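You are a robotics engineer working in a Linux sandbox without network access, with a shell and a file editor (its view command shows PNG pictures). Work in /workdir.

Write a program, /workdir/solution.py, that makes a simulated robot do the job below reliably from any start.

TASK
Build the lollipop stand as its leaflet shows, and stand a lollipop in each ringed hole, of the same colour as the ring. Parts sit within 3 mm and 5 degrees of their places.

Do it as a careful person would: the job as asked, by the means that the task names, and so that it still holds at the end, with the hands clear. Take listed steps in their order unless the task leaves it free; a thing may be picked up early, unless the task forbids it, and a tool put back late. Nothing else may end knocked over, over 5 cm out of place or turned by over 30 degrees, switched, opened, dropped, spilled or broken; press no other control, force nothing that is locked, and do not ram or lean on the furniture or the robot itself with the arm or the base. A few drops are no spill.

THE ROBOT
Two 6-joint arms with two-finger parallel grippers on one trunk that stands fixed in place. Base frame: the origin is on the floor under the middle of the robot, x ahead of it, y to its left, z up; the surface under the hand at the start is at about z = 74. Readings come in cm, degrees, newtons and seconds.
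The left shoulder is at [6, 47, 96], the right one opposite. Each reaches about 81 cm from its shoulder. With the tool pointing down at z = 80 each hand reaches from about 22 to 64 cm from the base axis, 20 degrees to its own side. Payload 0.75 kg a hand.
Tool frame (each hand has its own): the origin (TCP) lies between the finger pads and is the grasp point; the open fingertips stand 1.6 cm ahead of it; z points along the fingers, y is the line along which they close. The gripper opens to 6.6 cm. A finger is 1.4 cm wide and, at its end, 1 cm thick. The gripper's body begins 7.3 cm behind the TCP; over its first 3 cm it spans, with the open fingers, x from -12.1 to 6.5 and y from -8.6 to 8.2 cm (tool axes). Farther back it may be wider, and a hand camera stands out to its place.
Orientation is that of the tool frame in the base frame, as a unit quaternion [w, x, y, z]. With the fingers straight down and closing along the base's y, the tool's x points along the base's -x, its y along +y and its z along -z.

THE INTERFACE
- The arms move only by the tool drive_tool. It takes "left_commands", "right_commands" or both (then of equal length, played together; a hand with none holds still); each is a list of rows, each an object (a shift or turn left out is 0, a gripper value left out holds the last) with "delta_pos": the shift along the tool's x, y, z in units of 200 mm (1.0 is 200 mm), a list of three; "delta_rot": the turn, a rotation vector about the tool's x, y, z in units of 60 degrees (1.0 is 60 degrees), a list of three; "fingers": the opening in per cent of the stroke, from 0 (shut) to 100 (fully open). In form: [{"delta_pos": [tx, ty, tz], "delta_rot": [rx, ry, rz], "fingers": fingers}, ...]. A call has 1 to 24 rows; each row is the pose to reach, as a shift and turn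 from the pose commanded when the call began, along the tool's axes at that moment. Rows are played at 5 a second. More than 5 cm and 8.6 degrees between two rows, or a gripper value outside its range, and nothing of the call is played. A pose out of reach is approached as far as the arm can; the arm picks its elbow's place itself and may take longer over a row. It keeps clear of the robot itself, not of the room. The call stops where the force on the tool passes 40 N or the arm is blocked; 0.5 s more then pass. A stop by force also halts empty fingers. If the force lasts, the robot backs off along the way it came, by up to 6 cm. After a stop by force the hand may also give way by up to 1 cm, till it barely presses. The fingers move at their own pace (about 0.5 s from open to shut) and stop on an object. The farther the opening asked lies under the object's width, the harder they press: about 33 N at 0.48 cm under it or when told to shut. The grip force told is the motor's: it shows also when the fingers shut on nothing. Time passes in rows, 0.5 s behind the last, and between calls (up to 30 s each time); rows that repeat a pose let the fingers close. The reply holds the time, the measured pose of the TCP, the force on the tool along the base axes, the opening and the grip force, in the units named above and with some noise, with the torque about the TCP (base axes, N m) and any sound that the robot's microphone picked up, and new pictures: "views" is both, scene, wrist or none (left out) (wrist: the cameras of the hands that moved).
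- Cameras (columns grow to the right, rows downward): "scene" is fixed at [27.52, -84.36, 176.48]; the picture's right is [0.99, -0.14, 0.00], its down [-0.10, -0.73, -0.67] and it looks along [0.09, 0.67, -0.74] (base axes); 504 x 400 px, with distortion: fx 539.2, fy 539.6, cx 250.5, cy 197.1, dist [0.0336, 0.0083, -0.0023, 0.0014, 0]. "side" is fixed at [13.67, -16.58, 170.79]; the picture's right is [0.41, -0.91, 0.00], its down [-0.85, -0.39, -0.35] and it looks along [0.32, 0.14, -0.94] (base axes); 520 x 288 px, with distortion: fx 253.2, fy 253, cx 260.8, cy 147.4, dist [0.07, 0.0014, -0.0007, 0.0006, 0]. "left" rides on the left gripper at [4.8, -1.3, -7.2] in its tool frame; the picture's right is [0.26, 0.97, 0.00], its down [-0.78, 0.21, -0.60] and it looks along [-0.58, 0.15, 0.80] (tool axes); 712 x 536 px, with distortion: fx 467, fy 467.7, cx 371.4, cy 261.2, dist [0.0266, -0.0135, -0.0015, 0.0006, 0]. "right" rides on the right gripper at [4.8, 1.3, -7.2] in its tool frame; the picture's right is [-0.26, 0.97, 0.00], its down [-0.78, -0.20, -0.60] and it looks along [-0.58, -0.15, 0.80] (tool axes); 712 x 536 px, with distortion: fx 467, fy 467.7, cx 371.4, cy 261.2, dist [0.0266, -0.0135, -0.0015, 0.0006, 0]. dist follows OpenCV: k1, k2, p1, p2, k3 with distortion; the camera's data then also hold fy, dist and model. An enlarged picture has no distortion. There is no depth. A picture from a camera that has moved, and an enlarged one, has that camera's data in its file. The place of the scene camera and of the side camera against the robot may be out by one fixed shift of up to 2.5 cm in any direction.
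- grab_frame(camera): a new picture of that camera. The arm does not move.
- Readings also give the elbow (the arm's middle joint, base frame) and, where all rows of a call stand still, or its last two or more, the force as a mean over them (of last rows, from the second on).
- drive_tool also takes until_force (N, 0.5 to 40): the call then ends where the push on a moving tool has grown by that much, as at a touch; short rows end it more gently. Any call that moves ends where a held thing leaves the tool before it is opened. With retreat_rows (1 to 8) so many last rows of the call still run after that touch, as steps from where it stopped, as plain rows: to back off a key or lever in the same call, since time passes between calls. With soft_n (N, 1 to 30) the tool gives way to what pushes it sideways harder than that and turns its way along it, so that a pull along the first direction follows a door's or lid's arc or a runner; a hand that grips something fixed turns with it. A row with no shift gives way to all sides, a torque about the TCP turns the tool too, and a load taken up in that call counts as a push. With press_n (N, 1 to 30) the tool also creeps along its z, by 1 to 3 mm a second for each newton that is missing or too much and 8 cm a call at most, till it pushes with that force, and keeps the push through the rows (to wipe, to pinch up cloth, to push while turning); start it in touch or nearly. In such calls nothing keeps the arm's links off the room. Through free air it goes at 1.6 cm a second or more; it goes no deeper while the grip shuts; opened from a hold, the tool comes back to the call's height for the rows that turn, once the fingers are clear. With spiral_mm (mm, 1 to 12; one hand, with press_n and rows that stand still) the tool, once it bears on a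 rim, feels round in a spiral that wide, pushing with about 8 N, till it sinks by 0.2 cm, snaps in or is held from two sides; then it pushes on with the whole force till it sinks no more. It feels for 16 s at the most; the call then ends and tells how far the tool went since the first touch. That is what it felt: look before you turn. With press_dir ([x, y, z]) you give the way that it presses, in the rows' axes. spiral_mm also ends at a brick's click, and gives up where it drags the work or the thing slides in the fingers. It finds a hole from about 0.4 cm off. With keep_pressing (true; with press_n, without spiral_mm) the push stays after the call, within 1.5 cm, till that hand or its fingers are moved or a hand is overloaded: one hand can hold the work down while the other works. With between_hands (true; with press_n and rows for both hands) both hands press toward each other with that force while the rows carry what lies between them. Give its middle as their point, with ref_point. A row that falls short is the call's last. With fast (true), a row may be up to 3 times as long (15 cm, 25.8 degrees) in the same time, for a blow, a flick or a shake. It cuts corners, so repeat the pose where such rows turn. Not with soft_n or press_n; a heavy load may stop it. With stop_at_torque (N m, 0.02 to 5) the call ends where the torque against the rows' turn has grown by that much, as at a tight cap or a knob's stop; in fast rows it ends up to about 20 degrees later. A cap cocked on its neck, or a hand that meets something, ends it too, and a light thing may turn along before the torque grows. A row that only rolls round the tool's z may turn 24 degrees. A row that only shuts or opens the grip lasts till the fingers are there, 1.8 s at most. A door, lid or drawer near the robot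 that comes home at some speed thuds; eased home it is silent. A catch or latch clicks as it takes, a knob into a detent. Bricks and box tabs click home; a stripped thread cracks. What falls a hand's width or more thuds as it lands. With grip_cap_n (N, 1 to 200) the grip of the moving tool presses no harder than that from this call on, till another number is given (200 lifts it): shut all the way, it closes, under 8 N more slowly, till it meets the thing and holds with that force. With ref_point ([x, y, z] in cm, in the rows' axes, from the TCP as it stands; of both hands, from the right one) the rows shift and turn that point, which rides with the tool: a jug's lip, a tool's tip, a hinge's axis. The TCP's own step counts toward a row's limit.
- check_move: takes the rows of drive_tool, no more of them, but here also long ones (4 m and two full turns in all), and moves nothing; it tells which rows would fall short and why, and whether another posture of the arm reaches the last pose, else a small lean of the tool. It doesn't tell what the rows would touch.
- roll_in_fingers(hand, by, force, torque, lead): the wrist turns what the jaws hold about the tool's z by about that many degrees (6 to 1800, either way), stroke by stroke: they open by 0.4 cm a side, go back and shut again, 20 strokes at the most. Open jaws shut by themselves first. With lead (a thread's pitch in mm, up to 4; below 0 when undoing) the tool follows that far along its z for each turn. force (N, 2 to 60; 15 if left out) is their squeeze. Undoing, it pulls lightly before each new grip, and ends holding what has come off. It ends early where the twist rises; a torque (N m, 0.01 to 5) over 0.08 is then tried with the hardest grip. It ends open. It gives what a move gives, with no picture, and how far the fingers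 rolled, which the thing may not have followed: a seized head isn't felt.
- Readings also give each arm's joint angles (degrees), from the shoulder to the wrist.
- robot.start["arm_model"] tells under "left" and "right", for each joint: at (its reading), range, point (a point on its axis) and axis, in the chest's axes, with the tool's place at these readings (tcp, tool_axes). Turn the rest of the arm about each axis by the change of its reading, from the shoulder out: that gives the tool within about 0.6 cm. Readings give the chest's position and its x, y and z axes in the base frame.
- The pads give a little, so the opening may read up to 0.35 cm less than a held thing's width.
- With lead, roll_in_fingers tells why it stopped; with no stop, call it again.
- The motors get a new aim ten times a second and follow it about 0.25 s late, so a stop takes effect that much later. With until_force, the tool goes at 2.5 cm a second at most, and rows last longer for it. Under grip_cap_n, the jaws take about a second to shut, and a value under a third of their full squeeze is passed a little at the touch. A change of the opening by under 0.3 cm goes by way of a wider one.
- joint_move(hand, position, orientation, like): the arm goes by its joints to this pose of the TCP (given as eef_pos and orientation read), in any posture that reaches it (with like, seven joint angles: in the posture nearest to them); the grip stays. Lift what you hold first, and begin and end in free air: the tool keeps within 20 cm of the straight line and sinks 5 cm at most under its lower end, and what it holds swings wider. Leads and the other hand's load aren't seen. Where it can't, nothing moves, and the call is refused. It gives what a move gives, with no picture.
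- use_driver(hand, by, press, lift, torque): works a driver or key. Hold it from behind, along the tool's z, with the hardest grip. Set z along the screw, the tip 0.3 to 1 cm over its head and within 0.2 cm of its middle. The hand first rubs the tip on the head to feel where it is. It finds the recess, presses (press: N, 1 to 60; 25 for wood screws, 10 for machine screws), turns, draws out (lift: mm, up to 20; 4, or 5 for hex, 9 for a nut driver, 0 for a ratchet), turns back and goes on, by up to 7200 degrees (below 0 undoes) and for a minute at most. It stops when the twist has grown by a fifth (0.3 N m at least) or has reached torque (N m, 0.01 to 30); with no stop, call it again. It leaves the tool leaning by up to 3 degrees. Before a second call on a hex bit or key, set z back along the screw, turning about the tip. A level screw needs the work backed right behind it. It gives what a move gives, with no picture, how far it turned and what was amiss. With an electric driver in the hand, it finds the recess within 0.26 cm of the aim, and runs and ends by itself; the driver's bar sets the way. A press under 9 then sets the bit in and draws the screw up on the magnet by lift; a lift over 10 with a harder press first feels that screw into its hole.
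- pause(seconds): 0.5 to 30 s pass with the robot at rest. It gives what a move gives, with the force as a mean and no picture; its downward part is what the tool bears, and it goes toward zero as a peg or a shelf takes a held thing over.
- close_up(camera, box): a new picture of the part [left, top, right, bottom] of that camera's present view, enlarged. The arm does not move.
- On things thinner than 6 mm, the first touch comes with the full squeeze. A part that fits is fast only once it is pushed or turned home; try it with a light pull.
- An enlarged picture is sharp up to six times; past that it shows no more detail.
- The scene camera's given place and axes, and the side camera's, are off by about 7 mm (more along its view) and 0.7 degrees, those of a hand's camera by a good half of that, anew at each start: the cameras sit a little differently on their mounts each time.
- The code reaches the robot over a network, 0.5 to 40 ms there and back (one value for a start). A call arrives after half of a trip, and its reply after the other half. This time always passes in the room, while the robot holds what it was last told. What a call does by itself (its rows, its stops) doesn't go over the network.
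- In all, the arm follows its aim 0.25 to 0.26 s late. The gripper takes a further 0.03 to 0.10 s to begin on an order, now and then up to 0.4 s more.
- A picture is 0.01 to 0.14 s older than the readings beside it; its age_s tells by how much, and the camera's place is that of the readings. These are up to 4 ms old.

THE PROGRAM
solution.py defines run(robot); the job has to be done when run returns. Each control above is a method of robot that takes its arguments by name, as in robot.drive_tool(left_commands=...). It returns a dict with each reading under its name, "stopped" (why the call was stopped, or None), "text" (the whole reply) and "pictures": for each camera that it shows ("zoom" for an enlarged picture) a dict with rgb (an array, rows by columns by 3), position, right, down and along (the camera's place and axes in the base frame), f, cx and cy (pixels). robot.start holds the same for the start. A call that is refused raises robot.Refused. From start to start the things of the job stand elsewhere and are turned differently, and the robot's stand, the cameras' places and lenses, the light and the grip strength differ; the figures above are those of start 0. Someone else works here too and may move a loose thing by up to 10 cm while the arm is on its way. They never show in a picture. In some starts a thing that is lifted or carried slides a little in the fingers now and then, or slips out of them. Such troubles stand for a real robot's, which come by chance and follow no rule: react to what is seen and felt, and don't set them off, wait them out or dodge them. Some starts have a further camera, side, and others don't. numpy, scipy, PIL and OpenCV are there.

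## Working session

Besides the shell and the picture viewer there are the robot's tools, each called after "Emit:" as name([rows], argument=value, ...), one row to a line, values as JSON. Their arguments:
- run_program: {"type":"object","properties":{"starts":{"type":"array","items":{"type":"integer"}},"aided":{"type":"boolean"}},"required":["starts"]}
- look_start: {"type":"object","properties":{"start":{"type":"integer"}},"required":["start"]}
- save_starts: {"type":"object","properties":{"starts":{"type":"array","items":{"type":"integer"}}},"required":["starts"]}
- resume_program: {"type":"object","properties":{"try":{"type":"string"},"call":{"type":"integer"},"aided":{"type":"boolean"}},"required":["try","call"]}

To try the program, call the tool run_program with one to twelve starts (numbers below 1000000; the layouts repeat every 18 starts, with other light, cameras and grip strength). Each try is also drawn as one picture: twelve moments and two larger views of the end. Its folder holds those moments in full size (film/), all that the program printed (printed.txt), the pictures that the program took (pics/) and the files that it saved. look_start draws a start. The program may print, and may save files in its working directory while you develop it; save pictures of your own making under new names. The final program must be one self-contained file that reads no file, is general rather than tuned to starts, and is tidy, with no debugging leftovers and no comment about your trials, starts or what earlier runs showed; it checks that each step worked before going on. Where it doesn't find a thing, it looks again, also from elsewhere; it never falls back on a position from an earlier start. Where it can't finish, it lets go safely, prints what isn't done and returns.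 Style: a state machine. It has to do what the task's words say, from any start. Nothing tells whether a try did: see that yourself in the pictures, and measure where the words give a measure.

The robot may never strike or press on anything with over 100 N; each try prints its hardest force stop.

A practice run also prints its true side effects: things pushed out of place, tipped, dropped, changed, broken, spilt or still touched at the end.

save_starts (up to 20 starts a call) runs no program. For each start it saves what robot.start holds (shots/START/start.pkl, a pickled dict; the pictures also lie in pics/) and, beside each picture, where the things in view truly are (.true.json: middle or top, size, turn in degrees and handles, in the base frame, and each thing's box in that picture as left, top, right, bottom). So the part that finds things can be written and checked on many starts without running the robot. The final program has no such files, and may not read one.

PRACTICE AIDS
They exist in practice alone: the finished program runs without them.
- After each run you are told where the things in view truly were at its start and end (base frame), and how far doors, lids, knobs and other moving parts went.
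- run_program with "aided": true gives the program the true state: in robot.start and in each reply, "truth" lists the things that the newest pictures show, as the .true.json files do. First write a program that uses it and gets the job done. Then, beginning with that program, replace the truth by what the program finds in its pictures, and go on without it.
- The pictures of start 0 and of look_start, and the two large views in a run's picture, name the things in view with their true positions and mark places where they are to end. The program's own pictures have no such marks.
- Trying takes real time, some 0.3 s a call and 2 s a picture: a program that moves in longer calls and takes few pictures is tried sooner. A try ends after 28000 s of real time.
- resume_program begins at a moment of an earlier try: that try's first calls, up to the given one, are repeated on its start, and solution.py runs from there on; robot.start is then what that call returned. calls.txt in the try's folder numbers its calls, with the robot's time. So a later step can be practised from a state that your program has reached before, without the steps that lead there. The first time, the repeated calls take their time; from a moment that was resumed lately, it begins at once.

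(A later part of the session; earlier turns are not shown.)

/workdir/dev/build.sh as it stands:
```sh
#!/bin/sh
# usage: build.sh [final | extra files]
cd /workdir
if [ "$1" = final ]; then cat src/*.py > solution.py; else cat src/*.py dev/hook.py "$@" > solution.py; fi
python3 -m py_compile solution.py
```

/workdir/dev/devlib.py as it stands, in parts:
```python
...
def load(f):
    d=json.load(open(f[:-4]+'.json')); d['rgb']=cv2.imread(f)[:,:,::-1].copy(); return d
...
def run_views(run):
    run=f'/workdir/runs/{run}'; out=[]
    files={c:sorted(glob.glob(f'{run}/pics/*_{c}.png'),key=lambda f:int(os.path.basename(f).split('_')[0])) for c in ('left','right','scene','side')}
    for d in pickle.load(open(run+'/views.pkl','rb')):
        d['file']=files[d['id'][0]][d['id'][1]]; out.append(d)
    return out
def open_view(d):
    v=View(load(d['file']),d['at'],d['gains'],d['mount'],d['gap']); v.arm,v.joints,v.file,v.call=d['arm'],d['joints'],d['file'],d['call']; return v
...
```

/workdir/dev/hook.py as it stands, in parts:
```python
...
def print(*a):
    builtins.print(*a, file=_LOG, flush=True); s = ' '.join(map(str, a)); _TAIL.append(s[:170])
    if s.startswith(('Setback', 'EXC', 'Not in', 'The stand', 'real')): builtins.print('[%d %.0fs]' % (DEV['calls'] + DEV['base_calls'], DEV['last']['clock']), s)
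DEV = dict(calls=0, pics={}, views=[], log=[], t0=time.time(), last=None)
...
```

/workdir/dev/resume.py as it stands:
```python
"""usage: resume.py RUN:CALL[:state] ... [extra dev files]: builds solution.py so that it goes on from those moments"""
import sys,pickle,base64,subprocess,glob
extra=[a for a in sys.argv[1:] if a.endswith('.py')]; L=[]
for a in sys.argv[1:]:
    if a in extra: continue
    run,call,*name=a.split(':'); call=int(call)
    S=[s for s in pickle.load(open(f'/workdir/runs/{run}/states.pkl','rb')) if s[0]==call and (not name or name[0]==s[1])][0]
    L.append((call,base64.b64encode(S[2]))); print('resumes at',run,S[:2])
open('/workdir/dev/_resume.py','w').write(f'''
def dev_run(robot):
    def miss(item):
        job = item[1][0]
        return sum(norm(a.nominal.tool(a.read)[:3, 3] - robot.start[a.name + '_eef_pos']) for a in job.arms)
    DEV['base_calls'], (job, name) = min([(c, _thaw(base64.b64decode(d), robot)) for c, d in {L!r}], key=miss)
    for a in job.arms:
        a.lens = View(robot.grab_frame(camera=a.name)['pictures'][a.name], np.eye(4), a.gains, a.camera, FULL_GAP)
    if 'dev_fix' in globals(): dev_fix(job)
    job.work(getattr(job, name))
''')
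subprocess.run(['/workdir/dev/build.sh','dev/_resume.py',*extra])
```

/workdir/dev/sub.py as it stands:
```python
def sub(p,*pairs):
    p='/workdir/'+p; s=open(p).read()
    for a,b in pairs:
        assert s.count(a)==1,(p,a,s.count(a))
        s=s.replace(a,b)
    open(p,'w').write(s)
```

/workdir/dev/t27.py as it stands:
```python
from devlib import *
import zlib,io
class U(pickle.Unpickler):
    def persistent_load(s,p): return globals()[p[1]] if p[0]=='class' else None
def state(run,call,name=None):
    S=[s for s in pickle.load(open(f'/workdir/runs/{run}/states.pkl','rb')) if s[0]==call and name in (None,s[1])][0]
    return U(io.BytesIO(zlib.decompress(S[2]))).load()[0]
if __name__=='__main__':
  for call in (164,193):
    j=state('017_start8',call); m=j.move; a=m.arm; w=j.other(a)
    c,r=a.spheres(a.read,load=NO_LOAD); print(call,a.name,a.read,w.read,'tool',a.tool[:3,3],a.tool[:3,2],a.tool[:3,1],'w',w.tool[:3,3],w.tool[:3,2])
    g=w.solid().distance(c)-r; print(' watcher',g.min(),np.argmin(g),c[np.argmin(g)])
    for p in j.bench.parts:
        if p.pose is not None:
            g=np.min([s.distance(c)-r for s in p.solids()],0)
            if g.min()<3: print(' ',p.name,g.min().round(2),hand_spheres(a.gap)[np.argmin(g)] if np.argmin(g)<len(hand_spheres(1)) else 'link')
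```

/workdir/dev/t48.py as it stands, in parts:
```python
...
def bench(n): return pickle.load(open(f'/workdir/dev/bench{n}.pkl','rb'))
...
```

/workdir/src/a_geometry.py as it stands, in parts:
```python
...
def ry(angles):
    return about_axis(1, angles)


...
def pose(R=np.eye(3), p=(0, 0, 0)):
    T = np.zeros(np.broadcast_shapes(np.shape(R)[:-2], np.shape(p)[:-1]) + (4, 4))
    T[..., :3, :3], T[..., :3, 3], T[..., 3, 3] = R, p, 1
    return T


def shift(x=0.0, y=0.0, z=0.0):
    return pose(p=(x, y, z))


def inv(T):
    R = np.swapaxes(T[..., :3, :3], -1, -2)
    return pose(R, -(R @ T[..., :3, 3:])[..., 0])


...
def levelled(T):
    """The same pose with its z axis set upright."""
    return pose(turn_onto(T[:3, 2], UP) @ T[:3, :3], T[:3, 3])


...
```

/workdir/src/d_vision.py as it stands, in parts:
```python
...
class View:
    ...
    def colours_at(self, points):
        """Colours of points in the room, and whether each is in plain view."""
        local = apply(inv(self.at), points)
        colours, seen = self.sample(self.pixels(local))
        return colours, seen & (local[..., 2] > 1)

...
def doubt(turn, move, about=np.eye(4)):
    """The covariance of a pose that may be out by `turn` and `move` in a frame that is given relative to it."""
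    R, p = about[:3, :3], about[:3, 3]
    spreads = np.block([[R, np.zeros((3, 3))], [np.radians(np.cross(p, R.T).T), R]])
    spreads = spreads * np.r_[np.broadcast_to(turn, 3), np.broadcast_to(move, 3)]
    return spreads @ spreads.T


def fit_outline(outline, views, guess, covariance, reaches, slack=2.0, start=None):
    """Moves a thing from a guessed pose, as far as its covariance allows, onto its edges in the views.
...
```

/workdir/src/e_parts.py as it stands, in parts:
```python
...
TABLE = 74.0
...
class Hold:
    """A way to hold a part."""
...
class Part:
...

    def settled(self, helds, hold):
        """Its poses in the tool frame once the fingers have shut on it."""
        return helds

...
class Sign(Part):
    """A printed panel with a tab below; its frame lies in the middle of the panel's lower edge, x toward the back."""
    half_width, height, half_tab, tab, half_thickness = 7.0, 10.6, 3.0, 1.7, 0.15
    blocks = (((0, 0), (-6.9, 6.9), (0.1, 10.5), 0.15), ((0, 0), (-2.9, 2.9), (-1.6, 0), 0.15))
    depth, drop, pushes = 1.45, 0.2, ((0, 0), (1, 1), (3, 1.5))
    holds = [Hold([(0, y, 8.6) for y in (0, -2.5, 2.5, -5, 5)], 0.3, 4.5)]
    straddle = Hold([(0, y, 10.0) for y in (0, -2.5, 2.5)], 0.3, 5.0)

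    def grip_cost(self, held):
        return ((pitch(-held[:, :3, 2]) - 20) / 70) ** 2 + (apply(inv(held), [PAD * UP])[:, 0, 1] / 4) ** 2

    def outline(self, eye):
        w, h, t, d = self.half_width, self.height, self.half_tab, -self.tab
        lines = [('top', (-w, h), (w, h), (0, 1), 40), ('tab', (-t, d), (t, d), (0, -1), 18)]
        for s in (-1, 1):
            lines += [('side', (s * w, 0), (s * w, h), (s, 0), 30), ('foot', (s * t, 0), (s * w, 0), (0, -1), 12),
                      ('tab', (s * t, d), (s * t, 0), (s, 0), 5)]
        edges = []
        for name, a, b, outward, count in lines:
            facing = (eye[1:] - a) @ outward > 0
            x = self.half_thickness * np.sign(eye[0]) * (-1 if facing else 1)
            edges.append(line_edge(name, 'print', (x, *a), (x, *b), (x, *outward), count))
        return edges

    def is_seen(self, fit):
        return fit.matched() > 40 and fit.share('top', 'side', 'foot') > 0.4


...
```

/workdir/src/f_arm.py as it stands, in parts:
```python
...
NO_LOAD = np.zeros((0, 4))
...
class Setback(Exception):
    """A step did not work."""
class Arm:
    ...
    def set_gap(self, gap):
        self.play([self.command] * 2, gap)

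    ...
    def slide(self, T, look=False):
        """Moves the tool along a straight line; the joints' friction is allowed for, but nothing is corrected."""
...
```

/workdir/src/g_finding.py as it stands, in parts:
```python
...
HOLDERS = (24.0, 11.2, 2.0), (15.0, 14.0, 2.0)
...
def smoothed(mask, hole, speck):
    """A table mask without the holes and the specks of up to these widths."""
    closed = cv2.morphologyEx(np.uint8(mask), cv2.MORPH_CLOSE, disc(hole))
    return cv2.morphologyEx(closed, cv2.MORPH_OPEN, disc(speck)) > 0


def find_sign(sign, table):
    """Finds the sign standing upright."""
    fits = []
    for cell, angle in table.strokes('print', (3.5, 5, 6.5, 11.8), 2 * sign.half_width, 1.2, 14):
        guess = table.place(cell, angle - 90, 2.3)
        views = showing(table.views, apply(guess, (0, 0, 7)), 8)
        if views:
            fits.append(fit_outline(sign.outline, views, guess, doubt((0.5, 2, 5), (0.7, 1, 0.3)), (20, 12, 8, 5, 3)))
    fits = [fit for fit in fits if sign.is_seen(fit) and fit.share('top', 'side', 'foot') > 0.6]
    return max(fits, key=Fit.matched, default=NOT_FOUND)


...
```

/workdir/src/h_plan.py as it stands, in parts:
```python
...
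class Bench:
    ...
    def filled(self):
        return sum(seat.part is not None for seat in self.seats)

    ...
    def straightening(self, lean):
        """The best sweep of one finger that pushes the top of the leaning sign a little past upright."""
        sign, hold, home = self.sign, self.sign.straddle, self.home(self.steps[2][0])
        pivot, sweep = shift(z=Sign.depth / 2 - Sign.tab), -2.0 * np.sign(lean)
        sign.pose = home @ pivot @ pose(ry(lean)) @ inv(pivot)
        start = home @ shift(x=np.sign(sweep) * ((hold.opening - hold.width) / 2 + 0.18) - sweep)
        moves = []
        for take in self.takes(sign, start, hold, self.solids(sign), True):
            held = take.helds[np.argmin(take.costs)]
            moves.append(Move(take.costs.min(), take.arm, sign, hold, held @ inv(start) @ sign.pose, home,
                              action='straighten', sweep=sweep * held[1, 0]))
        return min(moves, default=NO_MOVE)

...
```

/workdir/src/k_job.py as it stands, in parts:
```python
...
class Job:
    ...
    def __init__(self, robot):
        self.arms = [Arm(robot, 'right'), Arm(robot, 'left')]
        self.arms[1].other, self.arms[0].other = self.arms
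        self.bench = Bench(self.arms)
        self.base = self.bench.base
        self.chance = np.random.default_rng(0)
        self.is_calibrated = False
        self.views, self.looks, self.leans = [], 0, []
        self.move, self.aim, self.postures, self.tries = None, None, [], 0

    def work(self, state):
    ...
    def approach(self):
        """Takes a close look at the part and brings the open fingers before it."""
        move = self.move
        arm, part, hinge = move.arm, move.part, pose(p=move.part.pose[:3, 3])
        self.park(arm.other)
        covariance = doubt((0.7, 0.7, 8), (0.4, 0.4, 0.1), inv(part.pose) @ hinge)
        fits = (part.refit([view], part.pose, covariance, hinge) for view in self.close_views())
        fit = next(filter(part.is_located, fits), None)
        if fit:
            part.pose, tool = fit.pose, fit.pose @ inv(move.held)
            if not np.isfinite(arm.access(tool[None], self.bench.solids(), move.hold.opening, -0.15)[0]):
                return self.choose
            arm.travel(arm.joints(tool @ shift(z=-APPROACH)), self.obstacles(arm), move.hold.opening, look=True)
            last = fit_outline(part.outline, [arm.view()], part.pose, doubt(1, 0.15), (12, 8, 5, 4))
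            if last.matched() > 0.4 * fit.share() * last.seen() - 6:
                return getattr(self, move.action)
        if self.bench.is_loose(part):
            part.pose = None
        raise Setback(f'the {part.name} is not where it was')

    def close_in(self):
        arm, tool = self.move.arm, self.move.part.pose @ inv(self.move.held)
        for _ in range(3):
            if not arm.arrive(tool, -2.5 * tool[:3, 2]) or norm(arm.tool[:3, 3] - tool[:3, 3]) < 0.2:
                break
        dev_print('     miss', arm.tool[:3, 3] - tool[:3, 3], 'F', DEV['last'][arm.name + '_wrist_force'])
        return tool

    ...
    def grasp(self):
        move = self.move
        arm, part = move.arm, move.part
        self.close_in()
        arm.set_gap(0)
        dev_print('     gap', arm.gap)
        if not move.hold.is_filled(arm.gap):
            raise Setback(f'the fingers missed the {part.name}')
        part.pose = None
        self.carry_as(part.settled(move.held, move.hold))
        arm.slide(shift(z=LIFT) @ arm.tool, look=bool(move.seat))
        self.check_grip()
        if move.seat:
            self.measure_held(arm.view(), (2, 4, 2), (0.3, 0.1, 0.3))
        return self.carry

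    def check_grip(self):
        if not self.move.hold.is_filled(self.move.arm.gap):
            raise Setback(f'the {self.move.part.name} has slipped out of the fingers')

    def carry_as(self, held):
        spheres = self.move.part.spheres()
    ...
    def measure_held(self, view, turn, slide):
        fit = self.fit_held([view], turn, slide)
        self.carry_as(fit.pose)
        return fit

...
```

```bash
cd /workdir/dev; sed -n 20,60p devlib.py; sed -n '/^class View/,/^class Edge/p' ../src/d_vision.py
```

```text
    for e in [e for e in outline(inv(L)[:3,3]) if len(e.points)]:
        px,n,seen,found=seek_edge(v,L,e,reach); uv=v.pixels(apply(L,e.points))
        for p,o,s,f in zip(uv,px,seen,found):
            c=(0,255,0) if f and np.linalg.norm(p-o)<1.2 else (0,0,255) if s else (255,0,0)
            if np.abs(p).max()<3000: cv2.circle(im,tuple(np.round(((p+.5)*scale-.5)*8).astype(int)),8,c,-1,cv2.LINE_AA,3)
    return im
def last_run(): return sorted(glob.glob('/workdir/runs/*'))[-1]
def shot(s): return pickle.load(open(f'/workdir/shots/{s}/start.pkl','rb'))
def truth(s):
    T={}
    for f in glob.glob(f'/workdir/shots/{s}/pics/*.true.json'):
        for t in json.load(open(f))['things']: T[(t['name'],tuple(t['centre']))]=t
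    return list(T.values())
def run_views(run):
    run=f'/workdir/runs/{run}'; out=[]
    files={c:sorted(glob.glob(f'{run}/pics/*_{c}.png'),key=lambda f:int(os.path.basename(f).split('_')[0])) for c in ('left','right','scene','side')}
    for d in pickle.load(open(run+'/views.pkl','rb')):
        d['file']=files[d['id'][0]][d['id'][1]]; out.append(d)
    return out
def open_view(d):
    v=View(load(d['file']),d['at'],d['gains'],d['mount'],d['gap']); v.arm,v.joints,v.file,v.call=d['arm'],d['joints'],d['file'],d['call']; return v
dev_print = lambda *a: None if a[0].strip()=="?" else print(*a)
class View:
    """A picture with its lens and the camera's pose; a hand's view also knows where its fingers are."""

    def __init__(self, picture, at, gains=None, mount=None, gap=None):
        gains = white_balance(picture['rgb']) if gains is None else gains
        self.rgb = cv2.GaussianBlur(np.asarray(picture['rgb'], np.float32) * gains, (0, 0), 0.7)
        self.height, self.width = self.rgb.shape[:2]
        self.focal = np.array([picture['f'], picture.get('fy', picture['f'])])
        self.centre = np.array([picture['cx'], picture['cy']])
        self.dist = np.asarray(picture.get('dist', np.zeros(5)), float)
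        self.at, self.mount, self.gap = at, mount, gap
        self.arm = self.joints = self.tint = None
        self.clear = np.zeros((self.height, self.width), np.uint8)
        self.clear[3:-3, 3:-3] = 1
        if mount is not None:
            self.hide_fingers([apply(inv(mount), finger_corners(side, gap)) for side in (-1, 1)])

    def hide_fingers(self, hulls):
        """Hides the fingers: where they are expected, and what is as dark and grey as they are nearby."""
        def covered(shifts):
            mask = np.zeros_like(self.clear)
            for corners in hulls:
                pixels = self.pixels(corners[:, None] + shifts).reshape(-1, 2)
                cv2.fillConvexPoly(mask, cv2.convexHull(np.round(pixels).astype(np.int32)), 1)
            return mask > 0

        sure, near = covered(np.zeros(3)), covered(0.4 * np.r_[np.eye(3), -np.eye(3)])
        channels = cv2.split(self.rgb)
        most, least = np.max(channels, 0), np.min(channels, 0)
        alike = (most < 1.5 * np.median(most[sure]) + 8) & (least > 0.65 * most - 6)
        self.clear[cv2.dilate(np.uint8(sure | near & alike), np.ones((5, 5))) > 0] = 0

    def pixels(self, points):
        """Projects points given in the camera's frame."""
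        xy = np.clip(points[..., :2] / np.maximum(points[..., 2:], 0.2), -6, 6)
        x, y = xy[..., 0], xy[..., 1]
        k1, k2, p1, p2, k3 = self.dist
        r2 = np.minimum(x * x + y * y, 1.5)
        radial = 1 + r2 * (k1 + r2 * (k2 + r2 * k3))
        u = x * radial + 2 * p1 * x * y + p2 * (r2 + 2 * x * x)
        v = y * radial + 2 * p2 * x * y + p1 * (r2 + 2 * y * y)
        return np.stack([u, v], -1) * self.focal + self.centre

    def local(self, T):
        return inv(self.at) @ T

    def in_frame(self, frame):
        view = copy.copy(self)
        view.at = inv(frame) @ self.at
        return view

    def project(self, points):
        return self.pixels(apply(inv(self.at), points))

    def rays(self, pixels):
        K = np.array([[self.focal[0], 0, self.centre[0]], [0, self.focal[1], self.centre[1]], [0, 0, 1]])
        xy = cv2.undistortPoints(np.asarray(pixels, float).reshape(-1, 1, 2), K, self.dist).reshape(-1, 2)
        rays = np.column_stack([xy, np.ones(len(xy))]) @ self.at[:3, :3].T
        return (rays / np.linalg.norm(rays, axis=1, keepdims=True)).reshape(np.shape(pixels)[:-1] + (3,))

    def on_level(self, pixels, z):
        """Where the pixels' rays meet the level plane at height z."""
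        rays, eye = self.rays(pixels), self.at[:3, 3]
        return eye + rays * ((z - eye[2]) / np.minimum(rays[..., 2:], -0.02))

    def sample(self, pixels):
        """Colours at the pixels, and whether each is in plain view."""
        shape = pixels.shape[:-1]
        grid = pixels.reshape(shape[0], -1, 2).astype(np.float32)
        colours = cv2.remap(self.rgb, grid, None, cv2.INTER_LINEAR, borderMode=cv2.BORDER_REPLICATE)
        seen = cv2.remap(self.clear, grid, None, cv2.INTER_NEAREST)
        return colours.reshape(shape + (3,)), seen.reshape(shape) > 0

    def colours_at(self, points):
        """Colours of points in the room, and whether each is in plain view."""
        local = apply(inv(self.at), points)
        colours, seen = self.sample(self.pixels(local))
        return colours, seen & (local[..., 2] > 1)

    def shows(self, points, slant=90):
        return self.colours_at(points)[1] & (angle_between(self.at[:3, 3] - points, UP) < slant)

    def mask(self, colour):
        """The pixels of a colour, in a picture of half the size."""
        if self.tint is None:
            self.tint = hue_saturation(self.rgb[::2, ::2])
        return ((likeness(*self.tint, colour) > 0.5) & (self.clear[::2, ::2] > 0)).astype(np.uint8)


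# ---------------------------------------------------------------- fitting outlines to pictures

@dataclass
class Edge:
```

```bash
cd /workdir/dev; cat > t74.py <<'EOF'
from t27 import *
def darkened(before, after, centre):
    x, y = np.meshgrid(*[np.arange(-15, 15, 0.5)] * 2)
    points = np.stack([x + centre[0], y + centre[1], np.full(x.shape, TABLE + 2)], -1)
    (old, seen), (new, still_seen) = before.colours_at(points), after.colours_at(points)
    mask = seen & still_seen & (new.max(-1) < 0.7 * old.min(-1))
    return smoothed(mask, 0, 1).sum() / 4, mask.sum()/4, (seen&still_seen).sum()/4
for run in sorted(glob.glob('/workdir/runs/0[34]*')):
    try: F=pickle.load(open(run+'/fits.pkl','rb')); V={d['id']:d for d in run_views(run[14:])}
    except Exception: continue
    out=[]
    for i,f in enumerate(F):
        if f['name'] in('sign','post') and f['state']=='grasp' and F[i-1]['state']=='approach':
            b=F[i-1]; v0=open_view(V[b['views'][0][0]]); v1=open_view(V[f['views'][0][0]])
            out.append('%s %4.0f %4.0f /%3.0f'%(f['name'],*darkened(v0,v1,b['guess'][:3,3])))
    if out: print(run[14:],' | '.join(out))
EOF
python3 t74.py
```

```text
030_start121 post    0    6 /202 | post    1    7 /215 | sign    0    2 /188
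030_start125 post    0    1 /240 | post    0    3 /265 | sign    0    4 /260
031_start118 post    0    1 /214 | post    0    3 /242 | sign    0    4 /229
031_start119 post    0    6 /248 | post    0    3 /286 | sign    0   10 /264
031_start120 post    4    8 /208 | post    0    5 /230 | sign    0    6 /236
031_start122 post    0    0 /210 | post    0    3 /250 | sign    0    4 /256
031_start123 post    0    0 /224 | post    0    5 /221 | sign    0    3 /217
031_start124 post    0    2 /207 | post    0    6 /238 | sign    0    1 /252
032_start126 post    0    0 /234 | post   10   13 /295 | sign    0    3 /221
032_start128 post    0    1 /209 | post    0    5 /213 | sign    0    4 /230
032_start129 post    0    4 /186 | post    0    5 /242 | sign    0    3 /232
032_start130 post    0    0 /182 | post    0    6 /184 | sign    0    4 /177
032_start135 post    0    2 /156 | post    3   10 /239 | sign    0    4 /225
033_start145 post    1    4 /158 | post    0    4 /203 | sign    0    0 /176
033_start147 post    0    1 /228 | post    3    5 /281 | sign    0    6 /252
033_start148 post    0    2 /184 | post    0    4 /222 | sign    0    2 /224
033_start149 post    0    0 /152 | post    0    4 /204 | sign    0    1 /180
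033_start150 post    0    2 /199 | post    0    4 /273 | post    1   10 /180 | sign    0    1 /260
033_start151 post    0    4 /214 | post    2    4 /238 | sign    0    2 /221
033_start152 post    4   15 /191 | post    0    5 /221 | sign    0    6 /212
033_start153 post    2    7 /154 | post    0    4 /214 | sign    0    2 /203
042_start154 post    0    4 /188 | post    0    3 /224 | sign    0    2 /209
042_start155 post    0    3 /214 | post    0    2 /263 | sign   22   34 /236
042_start156 post    0    1 /148 | post    0    4 /197 | sign    0    2 /176
042_start157 post    0    6 /204 | post    0    6 /242 | sign    0    1 /209
042_start158 post    0    1 /253 | post    0    7 /301 | sign   29   42 /282
042_start159 post    0    0 /218 | post    0    4 /209 | sign    0    4 /194
042_start160 post    0    0 /228 | post    4    8 /297 | sign   24   35 /254
042_start161 post    0    1 /202 | post    0    6 /208 | sign    0    4 /212
```

```bash
cd /workdir/dev; cat > /tmp/ed6.py <<'EOF'
from sub import sub
sub('src/e_parts.py',
('''    def settled(self, helds, hold):
        """Its poses in the tool frame once the fingers have shut on it."""
''','''    def eased(self):
        """The pose into which the fingers are to push it as they shut, so that it comes away freely."""
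        return self.pose

    def settled(self, helds, hold):
        """Its poses in the tool frame once the fingers have shut on it."""
'''),
('''    straddle = Hold([(0, y, 10.0) for y in (0, -2.5, 2.5)], 0.3, 5.0)

''','''    straddle = Hold([(0, y, 10.0) for y in (0, -2.5, 2.5)], 0.3, 5.0)
    pivot = shift(z=depth / 2 - tab)  # about which it rocks in a slot

    def eased(self):
        """Lifted as it leans, its tab would jam in the slot."""
        return levelled(self.pose @ self.pivot) @ inv(self.pivot)

'''))
sub('src/h_plan.py',
('''        pivot, sweep = shift(z=Sign.depth / 2 - Sign.tab), -2.0 * np.sign(lean)
        sign.pose = home @ pivot @ pose(ry(lean)) @ inv(pivot)
''','''        sign.pose, sweep = home @ sign.pivot @ pose(ry(lean)) @ inv(sign.pivot), -2.0 * np.sign(lean)
'''))
sub('src/g_finding.py',
('''def find_sign(sign, table):
''','''def has_holder_risen(before, after, centre):
    """Whether a holder covers more of the table around a point in the later view."""
    x, y = np.meshgrid(*[np.arange(-15, 15, 0.5)] * 2)
    points = np.stack([centre[0] + x, centre[1] + y, np.full(x.shape, TABLE + HOLDERS[0][2])], -1)
    (old, was_seen), (new, is_seen) = before.colours_at(points), after.colours_at(points)
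    return smoothed(was_seen & is_seen & (new.max(-1) < 0.7 * old.min(-1)), 0, 1).sum() > 60


def find_sign(sign, table):
'''))
sub('src/k_job.py',
("        self.move, self.aim, self.postures, self.tries = None, None, [], 0\n",
 "        self.move, self.aim, self.before, self.postures, self.tries = None, None, None, [], 0\n"),
('''            last = fit_outline(part.outline, [arm.view()], part.pose, doubt(1, 0.15), (12, 8, 5, 4))
''','''            self.before = arm.view()
            last = fit_outline(part.outline, [self.before], part.pose, doubt(1, 0.15), (12, 8, 5, 4))
'''),
('''        arm, part = move.arm, move.part
        self.close_in()
        arm.set_gap(0)
''','''        arm, part = move.arm, move.part
        part.pose = start = part.eased()
        tool = self.close_in()
        arm.set_gap(0)
'''),
('''        if move.seat:
            self.measure_held(arm.view(), (2, 4, 2), (0.3, 0.1, 0.3))
        return self.carry
''','''        if move.seat:
            view = arm.view()
            if abs(start[2, 2]) > 0.9 and has_holder_risen(self.before, view, start[:3, 3]):
                arm.load = NO_LOAD
                arm.slide(tool)
                raise Setback(f'the {part.name} is jammed in its holder')
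            self.measure_held(view, (2, 4, 2), (0.3, 0.1, 0.3))
        return self.carry
'''))
EOF
PYTHONPATH=. python3 /tmp/ed6.py; cd ..; dev/brief.sh 042_start154 042_start156 042_start161 | grep -B1 -A2 Setback
```

```text
[87 216s] approach ('post', 'right', 0.6, 'seat', 'h0') line_up
[111 273s] approach ('shelf', 'right', 2.7, 'seat', 'h0') | Setback: the shelf is not where it was. survey
[134 324s] approach ('shelf', 'right', 2.0, 'seat', 'h0') line_up line_up
[170 414s] approach ('sign', 'right', 3.5, 'seat', 'h0') line_up
--
[153 359s] approach ('pink', 'left', 0.7, 'seat', 'h0') line_up
[171 403s] approach ('blue', 'left', 3.2, 'seat', 'h1') | Setback: something holds up the left hand. survey
[197 465s] approach ('blue', 'left', 5.9, ([35.29, 5.32]), 'h0')
[209 501s] approach ('blue', 'left', 0.8, 'seat', 'h0') line_up
--
[280 652s] approach ('yellow', 'left', 0.9, 'seat', 'h0') line_up
[297 688s] approach ('red', 'left', 5.7, 'seat', 'h1') line_up | Setback: the tip of the red lollipop is not to be seen. regain line_up | Setback: the tip of the red lollipop is not to be seen. regain line_up | Setback: the tip of
[350 804s] approach ('red', 'left', 1.3, 'seat', 'h0') line_up inspect | lean [np.float64(3.264307910112592)]
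[375 858s] approach ('sign', 'left', 0.3, ([52.25, 1.99]), 'straighten2.0') inspect | lean [np.float64(3.264307910112592), np.float64(-1.6030103398457243)]
--
[62 162s] approach ('green', 'right', 10.0, ([ 32.68, -32.1 ]), 'h3')
[76 196s] approach ('orange', 'left', 7.2, ([58.14, 12.63]), 'nudge3.5') | Setback: the orange lollipop is not where it was. survey
[98 245s] approach ('orange', 'left', 6.9, ([57.88, 13.23]), 'nudge-3.5') | swept [ 0.26 -3.63 -0.23] F [-4.2, 2.6, 2.5]
[104 273s] approach ('orange', 'left', 9.1, ([57.24, 20.64]), 'h0') | Setback: the orange lollipop is not where it was. survey
[125 318s] approach ('orange', 'left', 11.1, ([59.76, 28.17]), 'h2')
[136 352s] approach ('post', 'right', 0.6, 'seat', 'h0') line_up
```

```bash
cd /workdir; cat > dev/fix6.py <<'EOF'
def dev_fix(job):
    eased = Sign.eased
    def once(self):
        if DEV.get('rec', 0): return eased(self)
        return self.pose @ self.pivot @ pose(ry(0.5)) @ inv(self.pivot)
    Sign.eased = once
    def stop(job, name):
        DEV['rec'] = DEV.get('rec', 0) + (name == 'recover')
        return DEV['rec'] >= 4 or job.bench.filled() >= 4
    DEV['stop'] = stop
EOF
python3 dev/resume.py 042_start158:137:approach dev/fix6.py; sed -n '/^\[111 /,/^\[170 /p' runs/042_start154/log.txt | cut -c1-260
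```

```text
resumes at 042_start158 (137, 'approach')
[111 273s] choose 
[111 273s] approach ('shelf', 'right', 2.7, 'seat', 'h0')
     fit28 shelf turn [ -0.2   0.  -12.8] move [-0.42  0.1  -0.04] blue 0/36 pink 0/11 purple 0/36 rim 9/67
     fit29 shelf turn [-0.1  0.1 -9.9] move [-0.53  0.15 -0.01] blue 0/36 purple 0/36 rim 13/51
     fit30 shelf turn [ -0.   -0.  -12.4] move [-0.36  0.07 -0.01] blue 0/21 purple 0/36 rim 8/52
Setback: the shelf is not where it was.
[116 287s] recover 
[117 288s] survey 
     home? post [ 0.04 -0.03  0.28] 1.6417922354657912
     home? post [-0.03 -0.02  0.12] 0.7738793117544991
[134 324s] find_parts 
    shelf [ 35.8 -20.   75.8]; sign [ 60.9 -28.8  76.7]; pink [39.3  8.5 75.4]; blue [35.1 20.8 75.4]; purple [34.5  5.1 75.3]; orange [58.8 30.2 75.4]; green [40.6  1.8 75.3]; yellow [ 44.5 -27.5  75.4]; red [51.1 31.9 75.4]; brown [48.  14.7 81.9]
[134 324s] choose 
[134 324s] approach ('shelf', 'right', 2.0, 'seat', 'h0')
     fit31 shelf turn [ 0.1 -0.2 -0. ] move [-0.01  0.11  0.03] blue 36/36 pink 36/36 purple 36/36 rim 95/95
     fit32 shelf turn [ 0.1 -0.4 -0. ] move [0.03 0.06 0.  ] blue 36/36 pink 36/36 purple 12/12 rim 63/63
[138 344s] grasp 
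     miss [-0.   -0.09  0.12] F [0.6, 0.4, 1.0]
     gap 4.75
     fit33 shelf turn [-0.1 -1.1  0. ] move [-0.15 -0.02  0.  ] blue 31/31 pink 18/18 purple 15/15 rim 20/28
[141 349s] carry 
[143 356s] line_up 
     fit34 shelf turn [-0.   0.6 -0.1] move [-0.02 -0.   -0.  ] blue 31/31 pink 17/17 purple 15/15 rim 15/27
     fit35 base turn [-0.  -0.  -0.1] move [-0.04 -0.05  0.04] green 36/36 orange 36/36 red 36/36 rim 85/122 yellow 36/36
     fit36 base turn [-0. -0.  0.] move [ 0.04 -0.04  0.03] green 36/36 orange 36/36 red 36/36 rim 103/117 yellow 36/36
     fit37 shelf turn [-0.4  0.4  0. ] move [ 0.   -0.04  0.03] blue 53/72 pink 37/72 purple 72/72 rim 141/195
     hover off [-0.04 -0.04  1.76 -0.04 -0.04  1.8 ] turn [-0.1 -0.   0. ] F [-0.9, -0.3, -0.9] dq [-0.33  0.56  0.23  0.49 -0.07 -0.33] gap 4.75
[148 376s] insert 
     entry off [-0.16 -0.09  0.98 -0.1  -0.09  1.02] turn [-0.1  0.4  0.2] F [-3.3, -2.1, -0.5] dq [-0.26  0.53  0.3   0.43 -0.62 -0.41] gap 4.75
     half off [-0.06 -0.    0.76  0.02 -0.    0.69] turn [0.2 0.1 0.3] F [0.1, 0.1, 0.4] dq [-0.23  0.62  0.6   0.24 -0.61 -0.23] gap 4.75
     push 1 off [0.1  0.01 0.08 0.1  0.01 0.06] turn [ 0.1 -0.   0. ] F [0.3, 1.0, 2.4] dq [-0.26  0.5   1.02  0.42 -0.42 -0.58] gap 4.75
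     fit38 base turn [-0.  -0.   0.1] move [ 0.04  0.02 -0.01] green 36/36 orange 36/36 red 36/36 rim 99/117 yellow 36/36
     fit39 shelf turn [-0.4  0.1 -0.1] move [0.   0.03 0.05] blue 17/36 pink 0/36 purple 36/36 rim 62/99
     home? shelf [0.06 0.04 0.06 0.02 0.04 0.18] 0.5853514370933979
[154 382s] line_up 
     fit40 shelf turn [-0.1  0.4 -0. ] move [-0.  0.  0.] blue 31/31 pink 17/17 purple 15/15 rim 18/28
     fit41 base turn [0. 0. 0.] move [-0.05  0.01 -0.04] green 36/36 orange 36/36 red 36/36 rim 101/117 yellow 36/36
     fit42 base turn [-0.1 -0.  -0. ] move [ 0.09 -0.08  0.09] green 36/36 orange 36/36 red 36/36 rim 82/122 yellow 36/36
     fit43 shelf turn [-0.4  0.2  0. ] move [ 0.05 -0.04  0.07] blue 54/72 pink 37/72 purple 72/72 rim 144/195
     hover off [-0.04 -0.08  2.18  0.03 -0.08  2.15] turn [0.1 0.1 0.2] F [0.1, 0.0, 0.3] dq [-0.13  0.61  0.63  0.35 -0.47 -0.31] gap 4.75
[159 397s] insert 
     entry off [-0.    0.06  1.19  0.02  0.06  1.17] turn [0.1 0.  0.1] F [-0.2, 0.1, -0.2] dq [-0.19  0.47  1.03  0.42 -0.64 -0.54] gap 4.75
     half off [-0.03 -0.04  0.42 -0.02 -0.04  0.45] turn [-0.1  0.1  0. ] F [-0.1, 0.6, 0.5] dq [-0.16  0.59  0.58  0.48 -0.46 -0.42] gap 4.75
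     push 1 off [0.07 0.04 0.1  0.04 0.04 0.06] turn [ 0.2 -0.1 -0.1] F [0.4, 0.1, 2.9] dq [-0.17  0.8   0.73  0.19 -0.19 -0.37] gap 4.75
     push 2 off [ 0.06 -0.01  0.13 -0.02 -0.01 -0.03] turn [ 0.5  0.3 -0.3] F [-1.5, -0.6, 5.2] dq [-0.02  1.02  0.47 -0.52 -0.11 -0.22] gap 4.75
     push 5 off [ 0.14  0.02  0.12  0.06  0.02 -0.06] turn [ 0.6  0.2 -0.2] F [1.4, 1.5, 10.6] dq [ 0.01  1.29  1.07 -0.92 -0.01 -0.13] gap 4.75
     fit44 base turn [-0.  -0.  -0.1] move [ 0.05 -0.06  0.01] green 36/36 orange 36/36 red 36/36 rim 79/122 yellow 36/36
     fit45 shelf turn [-0.8  0.1 -0.1] move [ 0.05 -0.04  0.07] blue 36/36 pink 36/36 purple 36/36 rim 77/100
     home? shelf [0.09 0.06 0.12 0.04 0.06 0.11] 0.34256578609628735
[166 408s] release 
[169 414s] check 
     fit46 base turn [-0. -0.  0.] move [-0.   -0.02  0.03] green 36/36 orange 36/36 red 36/36 rim 78/78 yellow 36/36
     fit47 base turn [ 0.1 -0.   0.1] move [-0.06  0.02  0.04] green 18/18 orange 21/21 red 17/17 rim 38/38 yellow 23/23
     fit48 shelf turn [-0.1  0.2 -0.1] move [0.02 0.01 0.05] blue 72/72 pink 72/72 purple 36/36 rim 116/151
     home? shelf [0.04 0.01 0.04 0.01 0.01 0.06] 0.18144813083460132
[170 414s] choose 
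```

Emit:
resume_program(try="042_start158", call=137)

```text
start 158: the program ran to its end; ended at 461 s after 53 calls; force stops 0; side effects: none; picture: runs/043_start158/film.png
truly, at the start (base frame, cm): stand post middle [40.3, -27.0, 79.5], turned -109.0 degrees; stand post middle [37.9, -33.6, 79.5], turned -109.0 degrees; stand shelf middle [30.3, -9.5, 74.9], turned -90.0 degrees; lollipop sign middle [47.8, -33.3, 80.7], turned -109.0 degrees; purple lollipop middle [46.8, 20.4, 74.9], turned 113.0 degrees; blue lollipop middle [37.1, -3.1, 74.9], turned -24.0 degrees; pink lollipop middle [58.6, 0.1, 74.9], turned -175.0 degrees; red lollipop middle [71.6, 18.6, 74.9], turned -158.0 degrees; yellow lollipop middle [42.9, 24.1, 74.9], turned -92.0 degrees; green lollipop middle [30.7, 9.8, 74.9], turned 178.0 degrees; orange lollipop middle [58.4, -4.6, 74.9], turned 71.0 degrees; brown lollipop middle [43.4, 9.7, 78.8], turned -129.0 degrees; lollipop holder middle [46.8, 13.0, 75.0], turned -90.0 degrees; stand base middle [46.8, -8.5, 75.3], turned -90.0 degrees; parts holder middle [43.4, -31.7, 75.0], turned -109.0 degrees; folded orange t-shirt middle [47.0, 39.5, 77.1], turned -89.0 degrees
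truly, at the end (base frame, cm): stand post middle [50.3, 0.1, 80.1], turned -37.0 degrees; stand post middle [50.3, -17.1, 80.1], turned -19.0 degrees; stand shelf middle [50.3, -8.5, 84.5], turned -90.0 degrees; lollipop sign middle [52.0, -8.4, 90.1], turned -90.0 degrees; purple lollipop middle [46.8, 20.4, 74.9], turned 113.0 degrees; blue lollipop middle [37.1, -3.1, 74.9], turned -24.0 degrees; pink lollipop middle [57.8, 24.8, 74.9], turned -92.0 degrees; red lollipop middle [65.2, 30.5, 74.9], turned -78.0 degrees; yellow lollipop middle [42.9, 24.1, 74.9], turned -92.0 degrees; green lollipop middle [30.7, 9.8, 74.9], turned 178.0 degrees; orange lollipop middle [33.8, -24.7, 74.9], turned -29.0 degrees; stand base middle [46.8, -8.5, 75.3], turned -90.0 degrees; brown lollipop middle [43.4, 9.7, 78.8], turned -129.0 degrees; lollipop leaflet middle [73.2, -8.5, 87.3], turned -90.0 degrees; parts holder middle [42.8, -32.1, 75.0], turned -108.0 degrees; lollipop holder middle [46.8, 13.0, 75.0], turned -90.0 degrees
[149 365s] Setback: the sign is jammed in its holder.
filled 4
[190 461s] real 374 s, cpu 13 s
```

```bash
cd /workdir; cut -c1-220 runs/043_start158/log.txt; sed -n '/^\[171 /,/^\[197 /p;/^\[297 /,/^\[350 /p' runs/042_start156/log.txt | cut -c1-230
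```

```text
[139 340s] approach ('sign', 'right', 0.5, 'seat', 'h0')
     fit0 sign turn [-0.3  1.2  1.3] move [-0.3  -0.14 -0.14] foot 24/24 side 60/60 tab 4/28 top 31/31
     fit1 sign turn [-0.3  0.   0. ] move [ 0.01 -0.04 -0.02] foot 24/24 side 31/47 tab 25/28 top 32/32
[144 357s] grasp 
     miss [-0.07  0.    0.  ] F [-3.3, 0.1, 0.9]
     gap 0.22
Setback: the sign is jammed in its holder.
[149 365s] recover 
[151 369s] survey 
     home? shelf [ 0.05  0.09 -0.06  0.11  0.08 -0.11] 0.32026814758824634
[169 412s] find_parts 
    sign [ 47.2 -33.6  76.3]; pink [55.2 24.7 75.4]; blue [36.  -5.9 75.3]; purple [49.8 21.2 75.3]; orange [ 32.3 -27.3  75.3]; green [31.  12.8 75.3]; yellow [40.2 24.2 75.4]; red [62.7 29.7 75.4]; brown [43.4  9.6 81.
[169 412s] choose 
[169 412s] approach ('sign', 'right', 0.6, 'seat', 'h0')
     fit2 sign turn [ 0.  -0.1  0.2] move [ 0.03  0.04 -0.05] foot 24/24 side 60/60 tab 8/28 top 32/32
     fit3 sign turn [-0.5 -0.  -0. ] move [ 0.01  0.02 -0.04] foot 24/24 side 13/41 tab 28/28 top 32/32
[172 429s] grasp 
     miss [-0.01  0.03 -0.04] F [-2.5, 0.2, 1.2]
     gap 0.19
     fit4 sign turn [-1.4 -0.1 -0.1] move [-0.23  0.03 -0.14] foot 11/12 side 0/14 tab 7/7 top 11/11
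[175 434s] carry 
[176 437s] line_up 
     fit5 sign turn [ 0.5  0.2 -0.1] move [ 0.11 -0.03  0.03] foot 2/12 side 3/13 tab 7/9 top 13/13
     fit6 shelf turn [-0.  -0.   0.3] move [0.01 0.01 0.09] blue 36/36 pink 36/36 purple 36/36 rim 64/100
     fit7 shelf turn [ 0. -0. -0.] move [0.08 0.09 0.1 ] blue 36/36 pink 36/36 purple 36/36 rim 51/91
     fit8 sign turn [ 0.8 -0.   0.2] move [ 0.02 -0.04 -0.09] foot 42/48 side 106/120 tab 48/56 top 50/80
     hover off [0.04 0.11 2.11 0.03 0.11 2.14] turn [ 0.2 -0.1  0. ] F [-1.3, 0.0, 0.0] dq [ 0.37  0.97 -0.37 -0.06  0.35  0.09] gap 0.19
     hover off [ 0.09 -0.01  2.26  0.08 -0.01  2.22] turn [-0.4 -0.2  0.1] F [0.1, 0.3, -0.1] dq [ 0.25  0.71  0.57  0.53 -0.32 -0.32] gap 0.19
[181 451s] insert 
     entry off [0.01 0.08 1.15 0.02 0.08 1.15] turn [-0.  -0.2 -0.1] F [0.2, 0.3, 0.6] dq [ 0.16  0.86  0.17  0.53 -0.02 -0.45] gap 0.19
     half off [-0.04  0.07  0.7  -0.03  0.07  0.7 ] turn [-0.  -0.  -0.1] F [-0.9, -1.4, 0.3] dq [ 0.19  0.8   0.12  0.44 -0.06 -0.41] gap 0.19
     push 0 off [0.06 0.08 0.37 0.07 0.08 0.37] turn [-0.  -0.2 -0.1] F [0.1, 0.1, 0.3] dq [ 0.17  0.78  0.46  0.6  -0.21 -0.53] gap 0.19
     fit9 shelf turn [-0.  -0.  -0.1] move [0.08 0.09 0.07] blue 36/36 pink 36/36 purple 36/36 rim 46/92
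     fit10 sign turn [0.3 1.3 0.7] move [-0.08  0.09 -0.05] foot 24/24 side 57/60 tab 2/4 top 26/40
     home? sign [-0.13  0.11  0.13 -0.21  0.11  0.15] 1.3605089851995917
[186 456s] release 
[189 461s] check 
     fit11 shelf turn [-0.  -0.1 -0.2] move [-0.03 -0.01  0.04] blue 36/36 pink 36/36 purple 36/36 rim 50/64
     fit12 shelf turn [0. 0. 0.] move [-0.03 -0.05  0.04] blue 7/8 pink 10/10 purple 10/10 rim 9/44
     fit13 sign turn [-0.1  3.2  0.2] move [-0.23  0.09  0.03] foot 48/48 side 93/97 tab 8/10 top 70/70
     home? sign [-0.23  0.09  0.04 -0.25  0.09  0.02] 3.175025332638228
[190 461s] choose 
[190 461s] finish 
real 374 s, cpu 13 s
[171 403s] check 
     fit58 shelf turn [-0. -0.  0.] move [0.01 0.01 0.04] pink 31/32 rim 22/22
     fit59 pink lollipop turn [3.1 1.4 0. ] move [-0.1   0.42  0.14] head 38/48 stick 26/30
     home? pink lollipop [-0.01  0.07  0.15] 3.4034097464622466
[171 403s] choose 
[171 403s] approach ('blue lollipop', 'left', 3.2, 'seat', 'h1')
     fit60 blue lollipop turn [ 0.7  0.  -0. ] move [-0.    0.05  0.01] head 33/44 stick 38/38 tip 6/6
     fit61 blue lollipop turn [ 0.1  0.4 -0. ] move [ 0.01 -0.03  0.03] head 35/46 stick 38/38 tip 6/6
[174 414s] grasp 
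Setback: something holds up the left hand.
[176 417s] recover 
[178 419s] survey 
     home? sign [-0.12  0.03  0.06 -0.06  0.03  0.02] 2.121965260618663
     home? pink lollipop [-0.09  0.12  0.22] 1.9923297244672278
[197 465s] find_parts 
[297 688s] check 
     fit104 base turn [-0.1  0.   0. ] move [-0.02  0.02  0.06] green 24/24 orange 20/20 rim 50/53 yellow 32/32
     fit105 yellow lollipop turn [0.3 3.5 0. ] move [-0.37  0.22 -0.41] head 38/48 stick 17/26
     home? yellow lollipop [-0.06  0.02 -0.4 ] 3.4982862008010365
[297 688s] choose 
[297 688s] approach ('red lollipop', 'left', 5.7, 'seat', 'h1')
     fit106 red lollipop turn [0.3 0.  0.1] move [ 0.04  0.03 -0.02] head 35/48 stick 38/38 tip 6/6
     fit107 red lollipop turn [-0.1  0.5 -0. ] move [-0.03 -0.03 -0.02] head 38/48 stick 32/32 tip 4/4
[300 697s] grasp 
     miss [ 0.14  0.02 -0.02] F [1.4, 0.1, 1.2]
     gap 2.61
     fit108 red lollipop turn [-0.4  0.7  0. ] move [-0.19 -0.01 -0.1 ] head 25/31 stick 19/26 tip 2/2
[304 704s] carry 
[305 709s] line_up 
     fit109 red lollipop turn [-0.3 -0.6  0. ] move [-0.03  0.01  0.06] head 19/29 stick 24/24 tip 2/2
     fit110 base turn [-0. -0. -0.] move [0.03 0.01 0.03] red 25/28 rim 24/28 yellow 24/24
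     tip at [0.31 0.98 0.  ] beside [ 0.27  0.86 -0.  ] pitch 64.3 [-0.22  0.    0.61]
     fit111 red lollipop turn [0.  0.1 0. ] move [-0.    0.01  0.01] head 21/30 stick 24/25 tip 2/2
     fit112 base turn [-0.  -0.   0.2] move [-0.    0.01  0.03] red 23/26 rim 26/29 yellow 26/26
     tip at [0.34 0.82 0.  ] beside [ 0.27  0.86 -0.  ] pitch 64.2 [-0.22  0.01  0.62]
     fit113 red lollipop turn [-0.1 -0.1  0. ] move [ 0.   -0.   -0.01] head 20/29 stick 23/24 tip 2/2
     fit114 base turn [-0. -0. -0.] move [0.   0.01 0.03] red 23/26 rim 25/29 yellow 26/26
     tip at [0.27 0.86 0.  ] beside [ 0.27  0.86 -0.  ] pitch 64.3 [-0.22  0.01  0.61]
     fit115 red lollipop turn [-0. -0.  0.] move [-0.01  0.    0.01] head 20/28 stick 24/24 tip 2/2
     fit116 base turn [-0.  -0.  -0.1] move [-0.02 -0.02  0.05] red 22/25 rim 27/30 yellow 26/26
     tip at [0.28 0.77 0.  ] beside [ 0.27  0.86 -0.  ] pitch 64.3 [-0.23  0.01  0.63]
Setback: the tip of the red lollipop is not to be seen.
[309 718s] recover 
[310 720s] regain 
     fit117 base turn [-0.  -0.   0.1] move [0.03 0.04 0.  ] green 66/66 orange 64/64 red 72/72 rim 205/210 yellow 65/65
     fit118 red lollipop turn [0.1 0.1 0. ] move [ 0.02 -0.01 -0.03] head 20/29 stick 25/25 tip 2/2
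[314 730s] carry 
[315 732s] line_up 
     fit119 red lollipop turn [-0.2 -0.1  0. ] move [0.   0.01 0.  ] head 19/30 stick 25/27 tip 2/2
     fit120 base turn [-0.  0. -0.] move [-0.04 -0.04  0.02] red 23/25 rim 19/25 yellow 15/27
     tip at [0.28 0.85 0.  ] beside [ 0.42  0.8  -0.  ] pitch 64.3 [-0.21  0.01  0.6 ]
     fit121 red lollipop turn [ 0. -0.  0.] move [-0.01  0.    0.02] head 20/30 stick 26/27 tip 2/2
     fit122 base turn [-0.   0.   0.1] move [-0.01  0.    0.04] red 24/27 rim 25/26 yellow 16/27
     tip at [0.5  0.87 0.  ] beside [ 0.42  0.8  -0.  ] pitch 64.4 [-0.22  0.01  0.62]
     fit123 red lollipop turn [-0.1  0.   0. ] move [0.   0.01 0.  ] head 20/29 stick 25/27 tip 2/2
     fit124 base turn [ 0.   0.  -0.1] move [0.01 0.02 0.01] red 24/27 rim 19/25 yellow 14/25
     tip at [0.31 0.96 0.  ] beside [ 0.42  0.8  -0.  ] pitch 64.3 [-0.22  0.02  0.62]
     fit125 red lollipop turn [-0.1 -0.1  0. ] move [-0.01  0.01  0.02] head 20/28 stick 26/27 tip 2/2
     fit126 base turn [-0.  -0.  -0.1] move [ 0.01 -0.03  0.06] red 22/25 rim 24/25 yellow 17/28
     tip at [0.5  0.74 0.  ] beside [ 0.42  0.8  -0.  ] pitch 64.4 [-0.22  0.03  0.64]
Setback: the tip of the red lollipop is not to be seen.
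[319 741s] recover 
[320 742s] regain 
     fit127 base turn [-0.  -0.   0.1] move [0.07 0.06 0.  ] green 65/65 orange 64/64 red 72/72 rim 200/207 yellow 65/65
     fit128 red lollipop turn [ 0.4 -0.1 -0. ] move [-0.16  0.06  0.35] head 16/31 stick 26/28 tip 3/3
[324 750s] carry 
[325 752s] line_up 
     fit129 red lollipop turn [-0.5  0.1  0. ] move [ 0.11 -0.04 -0.28] head 21/28 stick 24/26 tip 2/2
     fit130 base turn [-0. -0. -0.] move [-0.02 -0.05  0.05] red 24/28 rim 30/30 yellow 24/25
     tip at [0.2  1.07 0.  ] beside [ 0.28  0.86 -0.  ] pitch 64.4 [-0.27  0.05  0.71]
     fit131 red lollipop turn [0.1 0.1 0. ] move [ 0.02 -0.02 -0.04] head 22/28 stick 26/26 tip 2/2
     fit132 base turn [-0.  -0.   0.1] move [-0.01  0.04  0.06] red 23/26 rim 24/29 yellow 25/25
     tip at [0.24 0.92 0.  ] beside [ 0.28  0.86 -0.  ] pitch 64.4 [-0.25  0.03  0.67]
     fit133 red lollipop turn [0.1 0.1 0. ] move [ 0.01 -0.01 -0.01] head 21/29 stick 26/26 tip 2/2
     fit134 base turn [-0.  -0.  -0.2] move [-0.03 -0.03  0.04] red 23/26 rim 26/29 yellow 26/26
     tip at [0.34 0.83 0.  ] beside [ 0.28  0.86 -0.  ] pitch 64.3 [-0.24  0.02  0.66]
     fit135 red lollipop turn [0.1 0.  0. ] move [ 0.02 -0.01 -0.03] head 22/30 stick 25/25 tip 2/2
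     fit136 base turn [-0.  -0.   0.1] move [0.03 0.02 0.05] red 24/27 rim 26/29 yellow 25/25
     tip at [0.26 0.93 0.  ] beside [ 0.28  0.86 -0.  ] pitch 64.2 [-0.21  0.01  0.62]
Setback: the tip of the red lollipop is not to be seen.
[329 761s] recover 
[330 762s] regain 
     fit137 base turn [ 0. -0.  0.] move [0.   0.08 0.  ] green 65/65 orange 64/64 red 72/72 rim 199/206 yellow 65/65
     fit138 red lollipop turn [-0.1 -1.1  0. ] move [-0.12  0.05  0.32] head 17/30 stick 25/27 tip 2/2
[334 770s] carry 
[335 772s] line_up 
     fit139 red lollipop turn [0.1 1.6 0. ] move [ 0.05 -0.02 -0.24] head 22/28 stick 26/26 tip 2/3
     fit140 base turn [-0.  -0.  -0.1] move [-0.02 -0.09  0.06] red 24/27 rim 31/31 yellow 26/26
     tip at [0.28 0.89 0.  ] beside [ 0.28  0.86 -0.  ] pitch 63.8 [-0.28  0.05  0.71]
     fit141 red lollipop turn [-0.3 -0.6  0. ] move [ 0.05 -0.02 -0.06] head 23/27 stick 26/26 tip 2/2
     fit142 base turn [-0. -0.  0.] move [ 0.03 -0.    0.04] red 22/25 rim 17/27 yellow 25/26
     tip at [0.3  0.82 0.  ] beside [ 0.28  0.86 -0.  ] pitch 64.4 [-0.23  0.03  0.65]
     fit143 red lollipop turn [1.5 2.5 0. ] move [ 0. -0. -0.] head 22/27 stick 23/26 tip 3/5
     fit144 base turn [-0. -0. -0.] move [-0.04 -0.01  0.04] red 22/25 rim 26/29 yellow 25/26
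     tip at [0.55 0.51 0.  ] beside [ 0.28  0.86 -0.  ] pitch 61.9 [-0.23  0.03  0.65]
     fit145 red lollipop turn [-1.4 -2.4  0. ] move [ 0. -0. -0.] head 22/28 stick 26/26 tip 2/2
     fit146 base turn [-0. -0. -0.] move [ 0.01 -0.    0.04] red 25/28 rim 14/25 yellow 20/22
     tip at [0.03 1.17 0.  ] beside [ 0.27  0.86 -0.  ] pitch 64.3 [-0.23  0.02  0.65]
Setback: the tip of the red lollipop is not to be seen.
[339 781s] recover 
[340 782s] regain 
     fit147 base turn [ 0.  -0.   0.1] move [0.04 0.1  0.  ] green 65/65 orange 64/64 red 72/72 rim 197/205 yellow 65/65
     fit148 red lollipop turn [-2.6 -5.2 -0. ] move [-0.16  0.06  0.36] head 17/32 stick 20/24
[344 790s] carry 
[346 797s] lay_down 
[347 799s] release 
[350 804s] choose 
```

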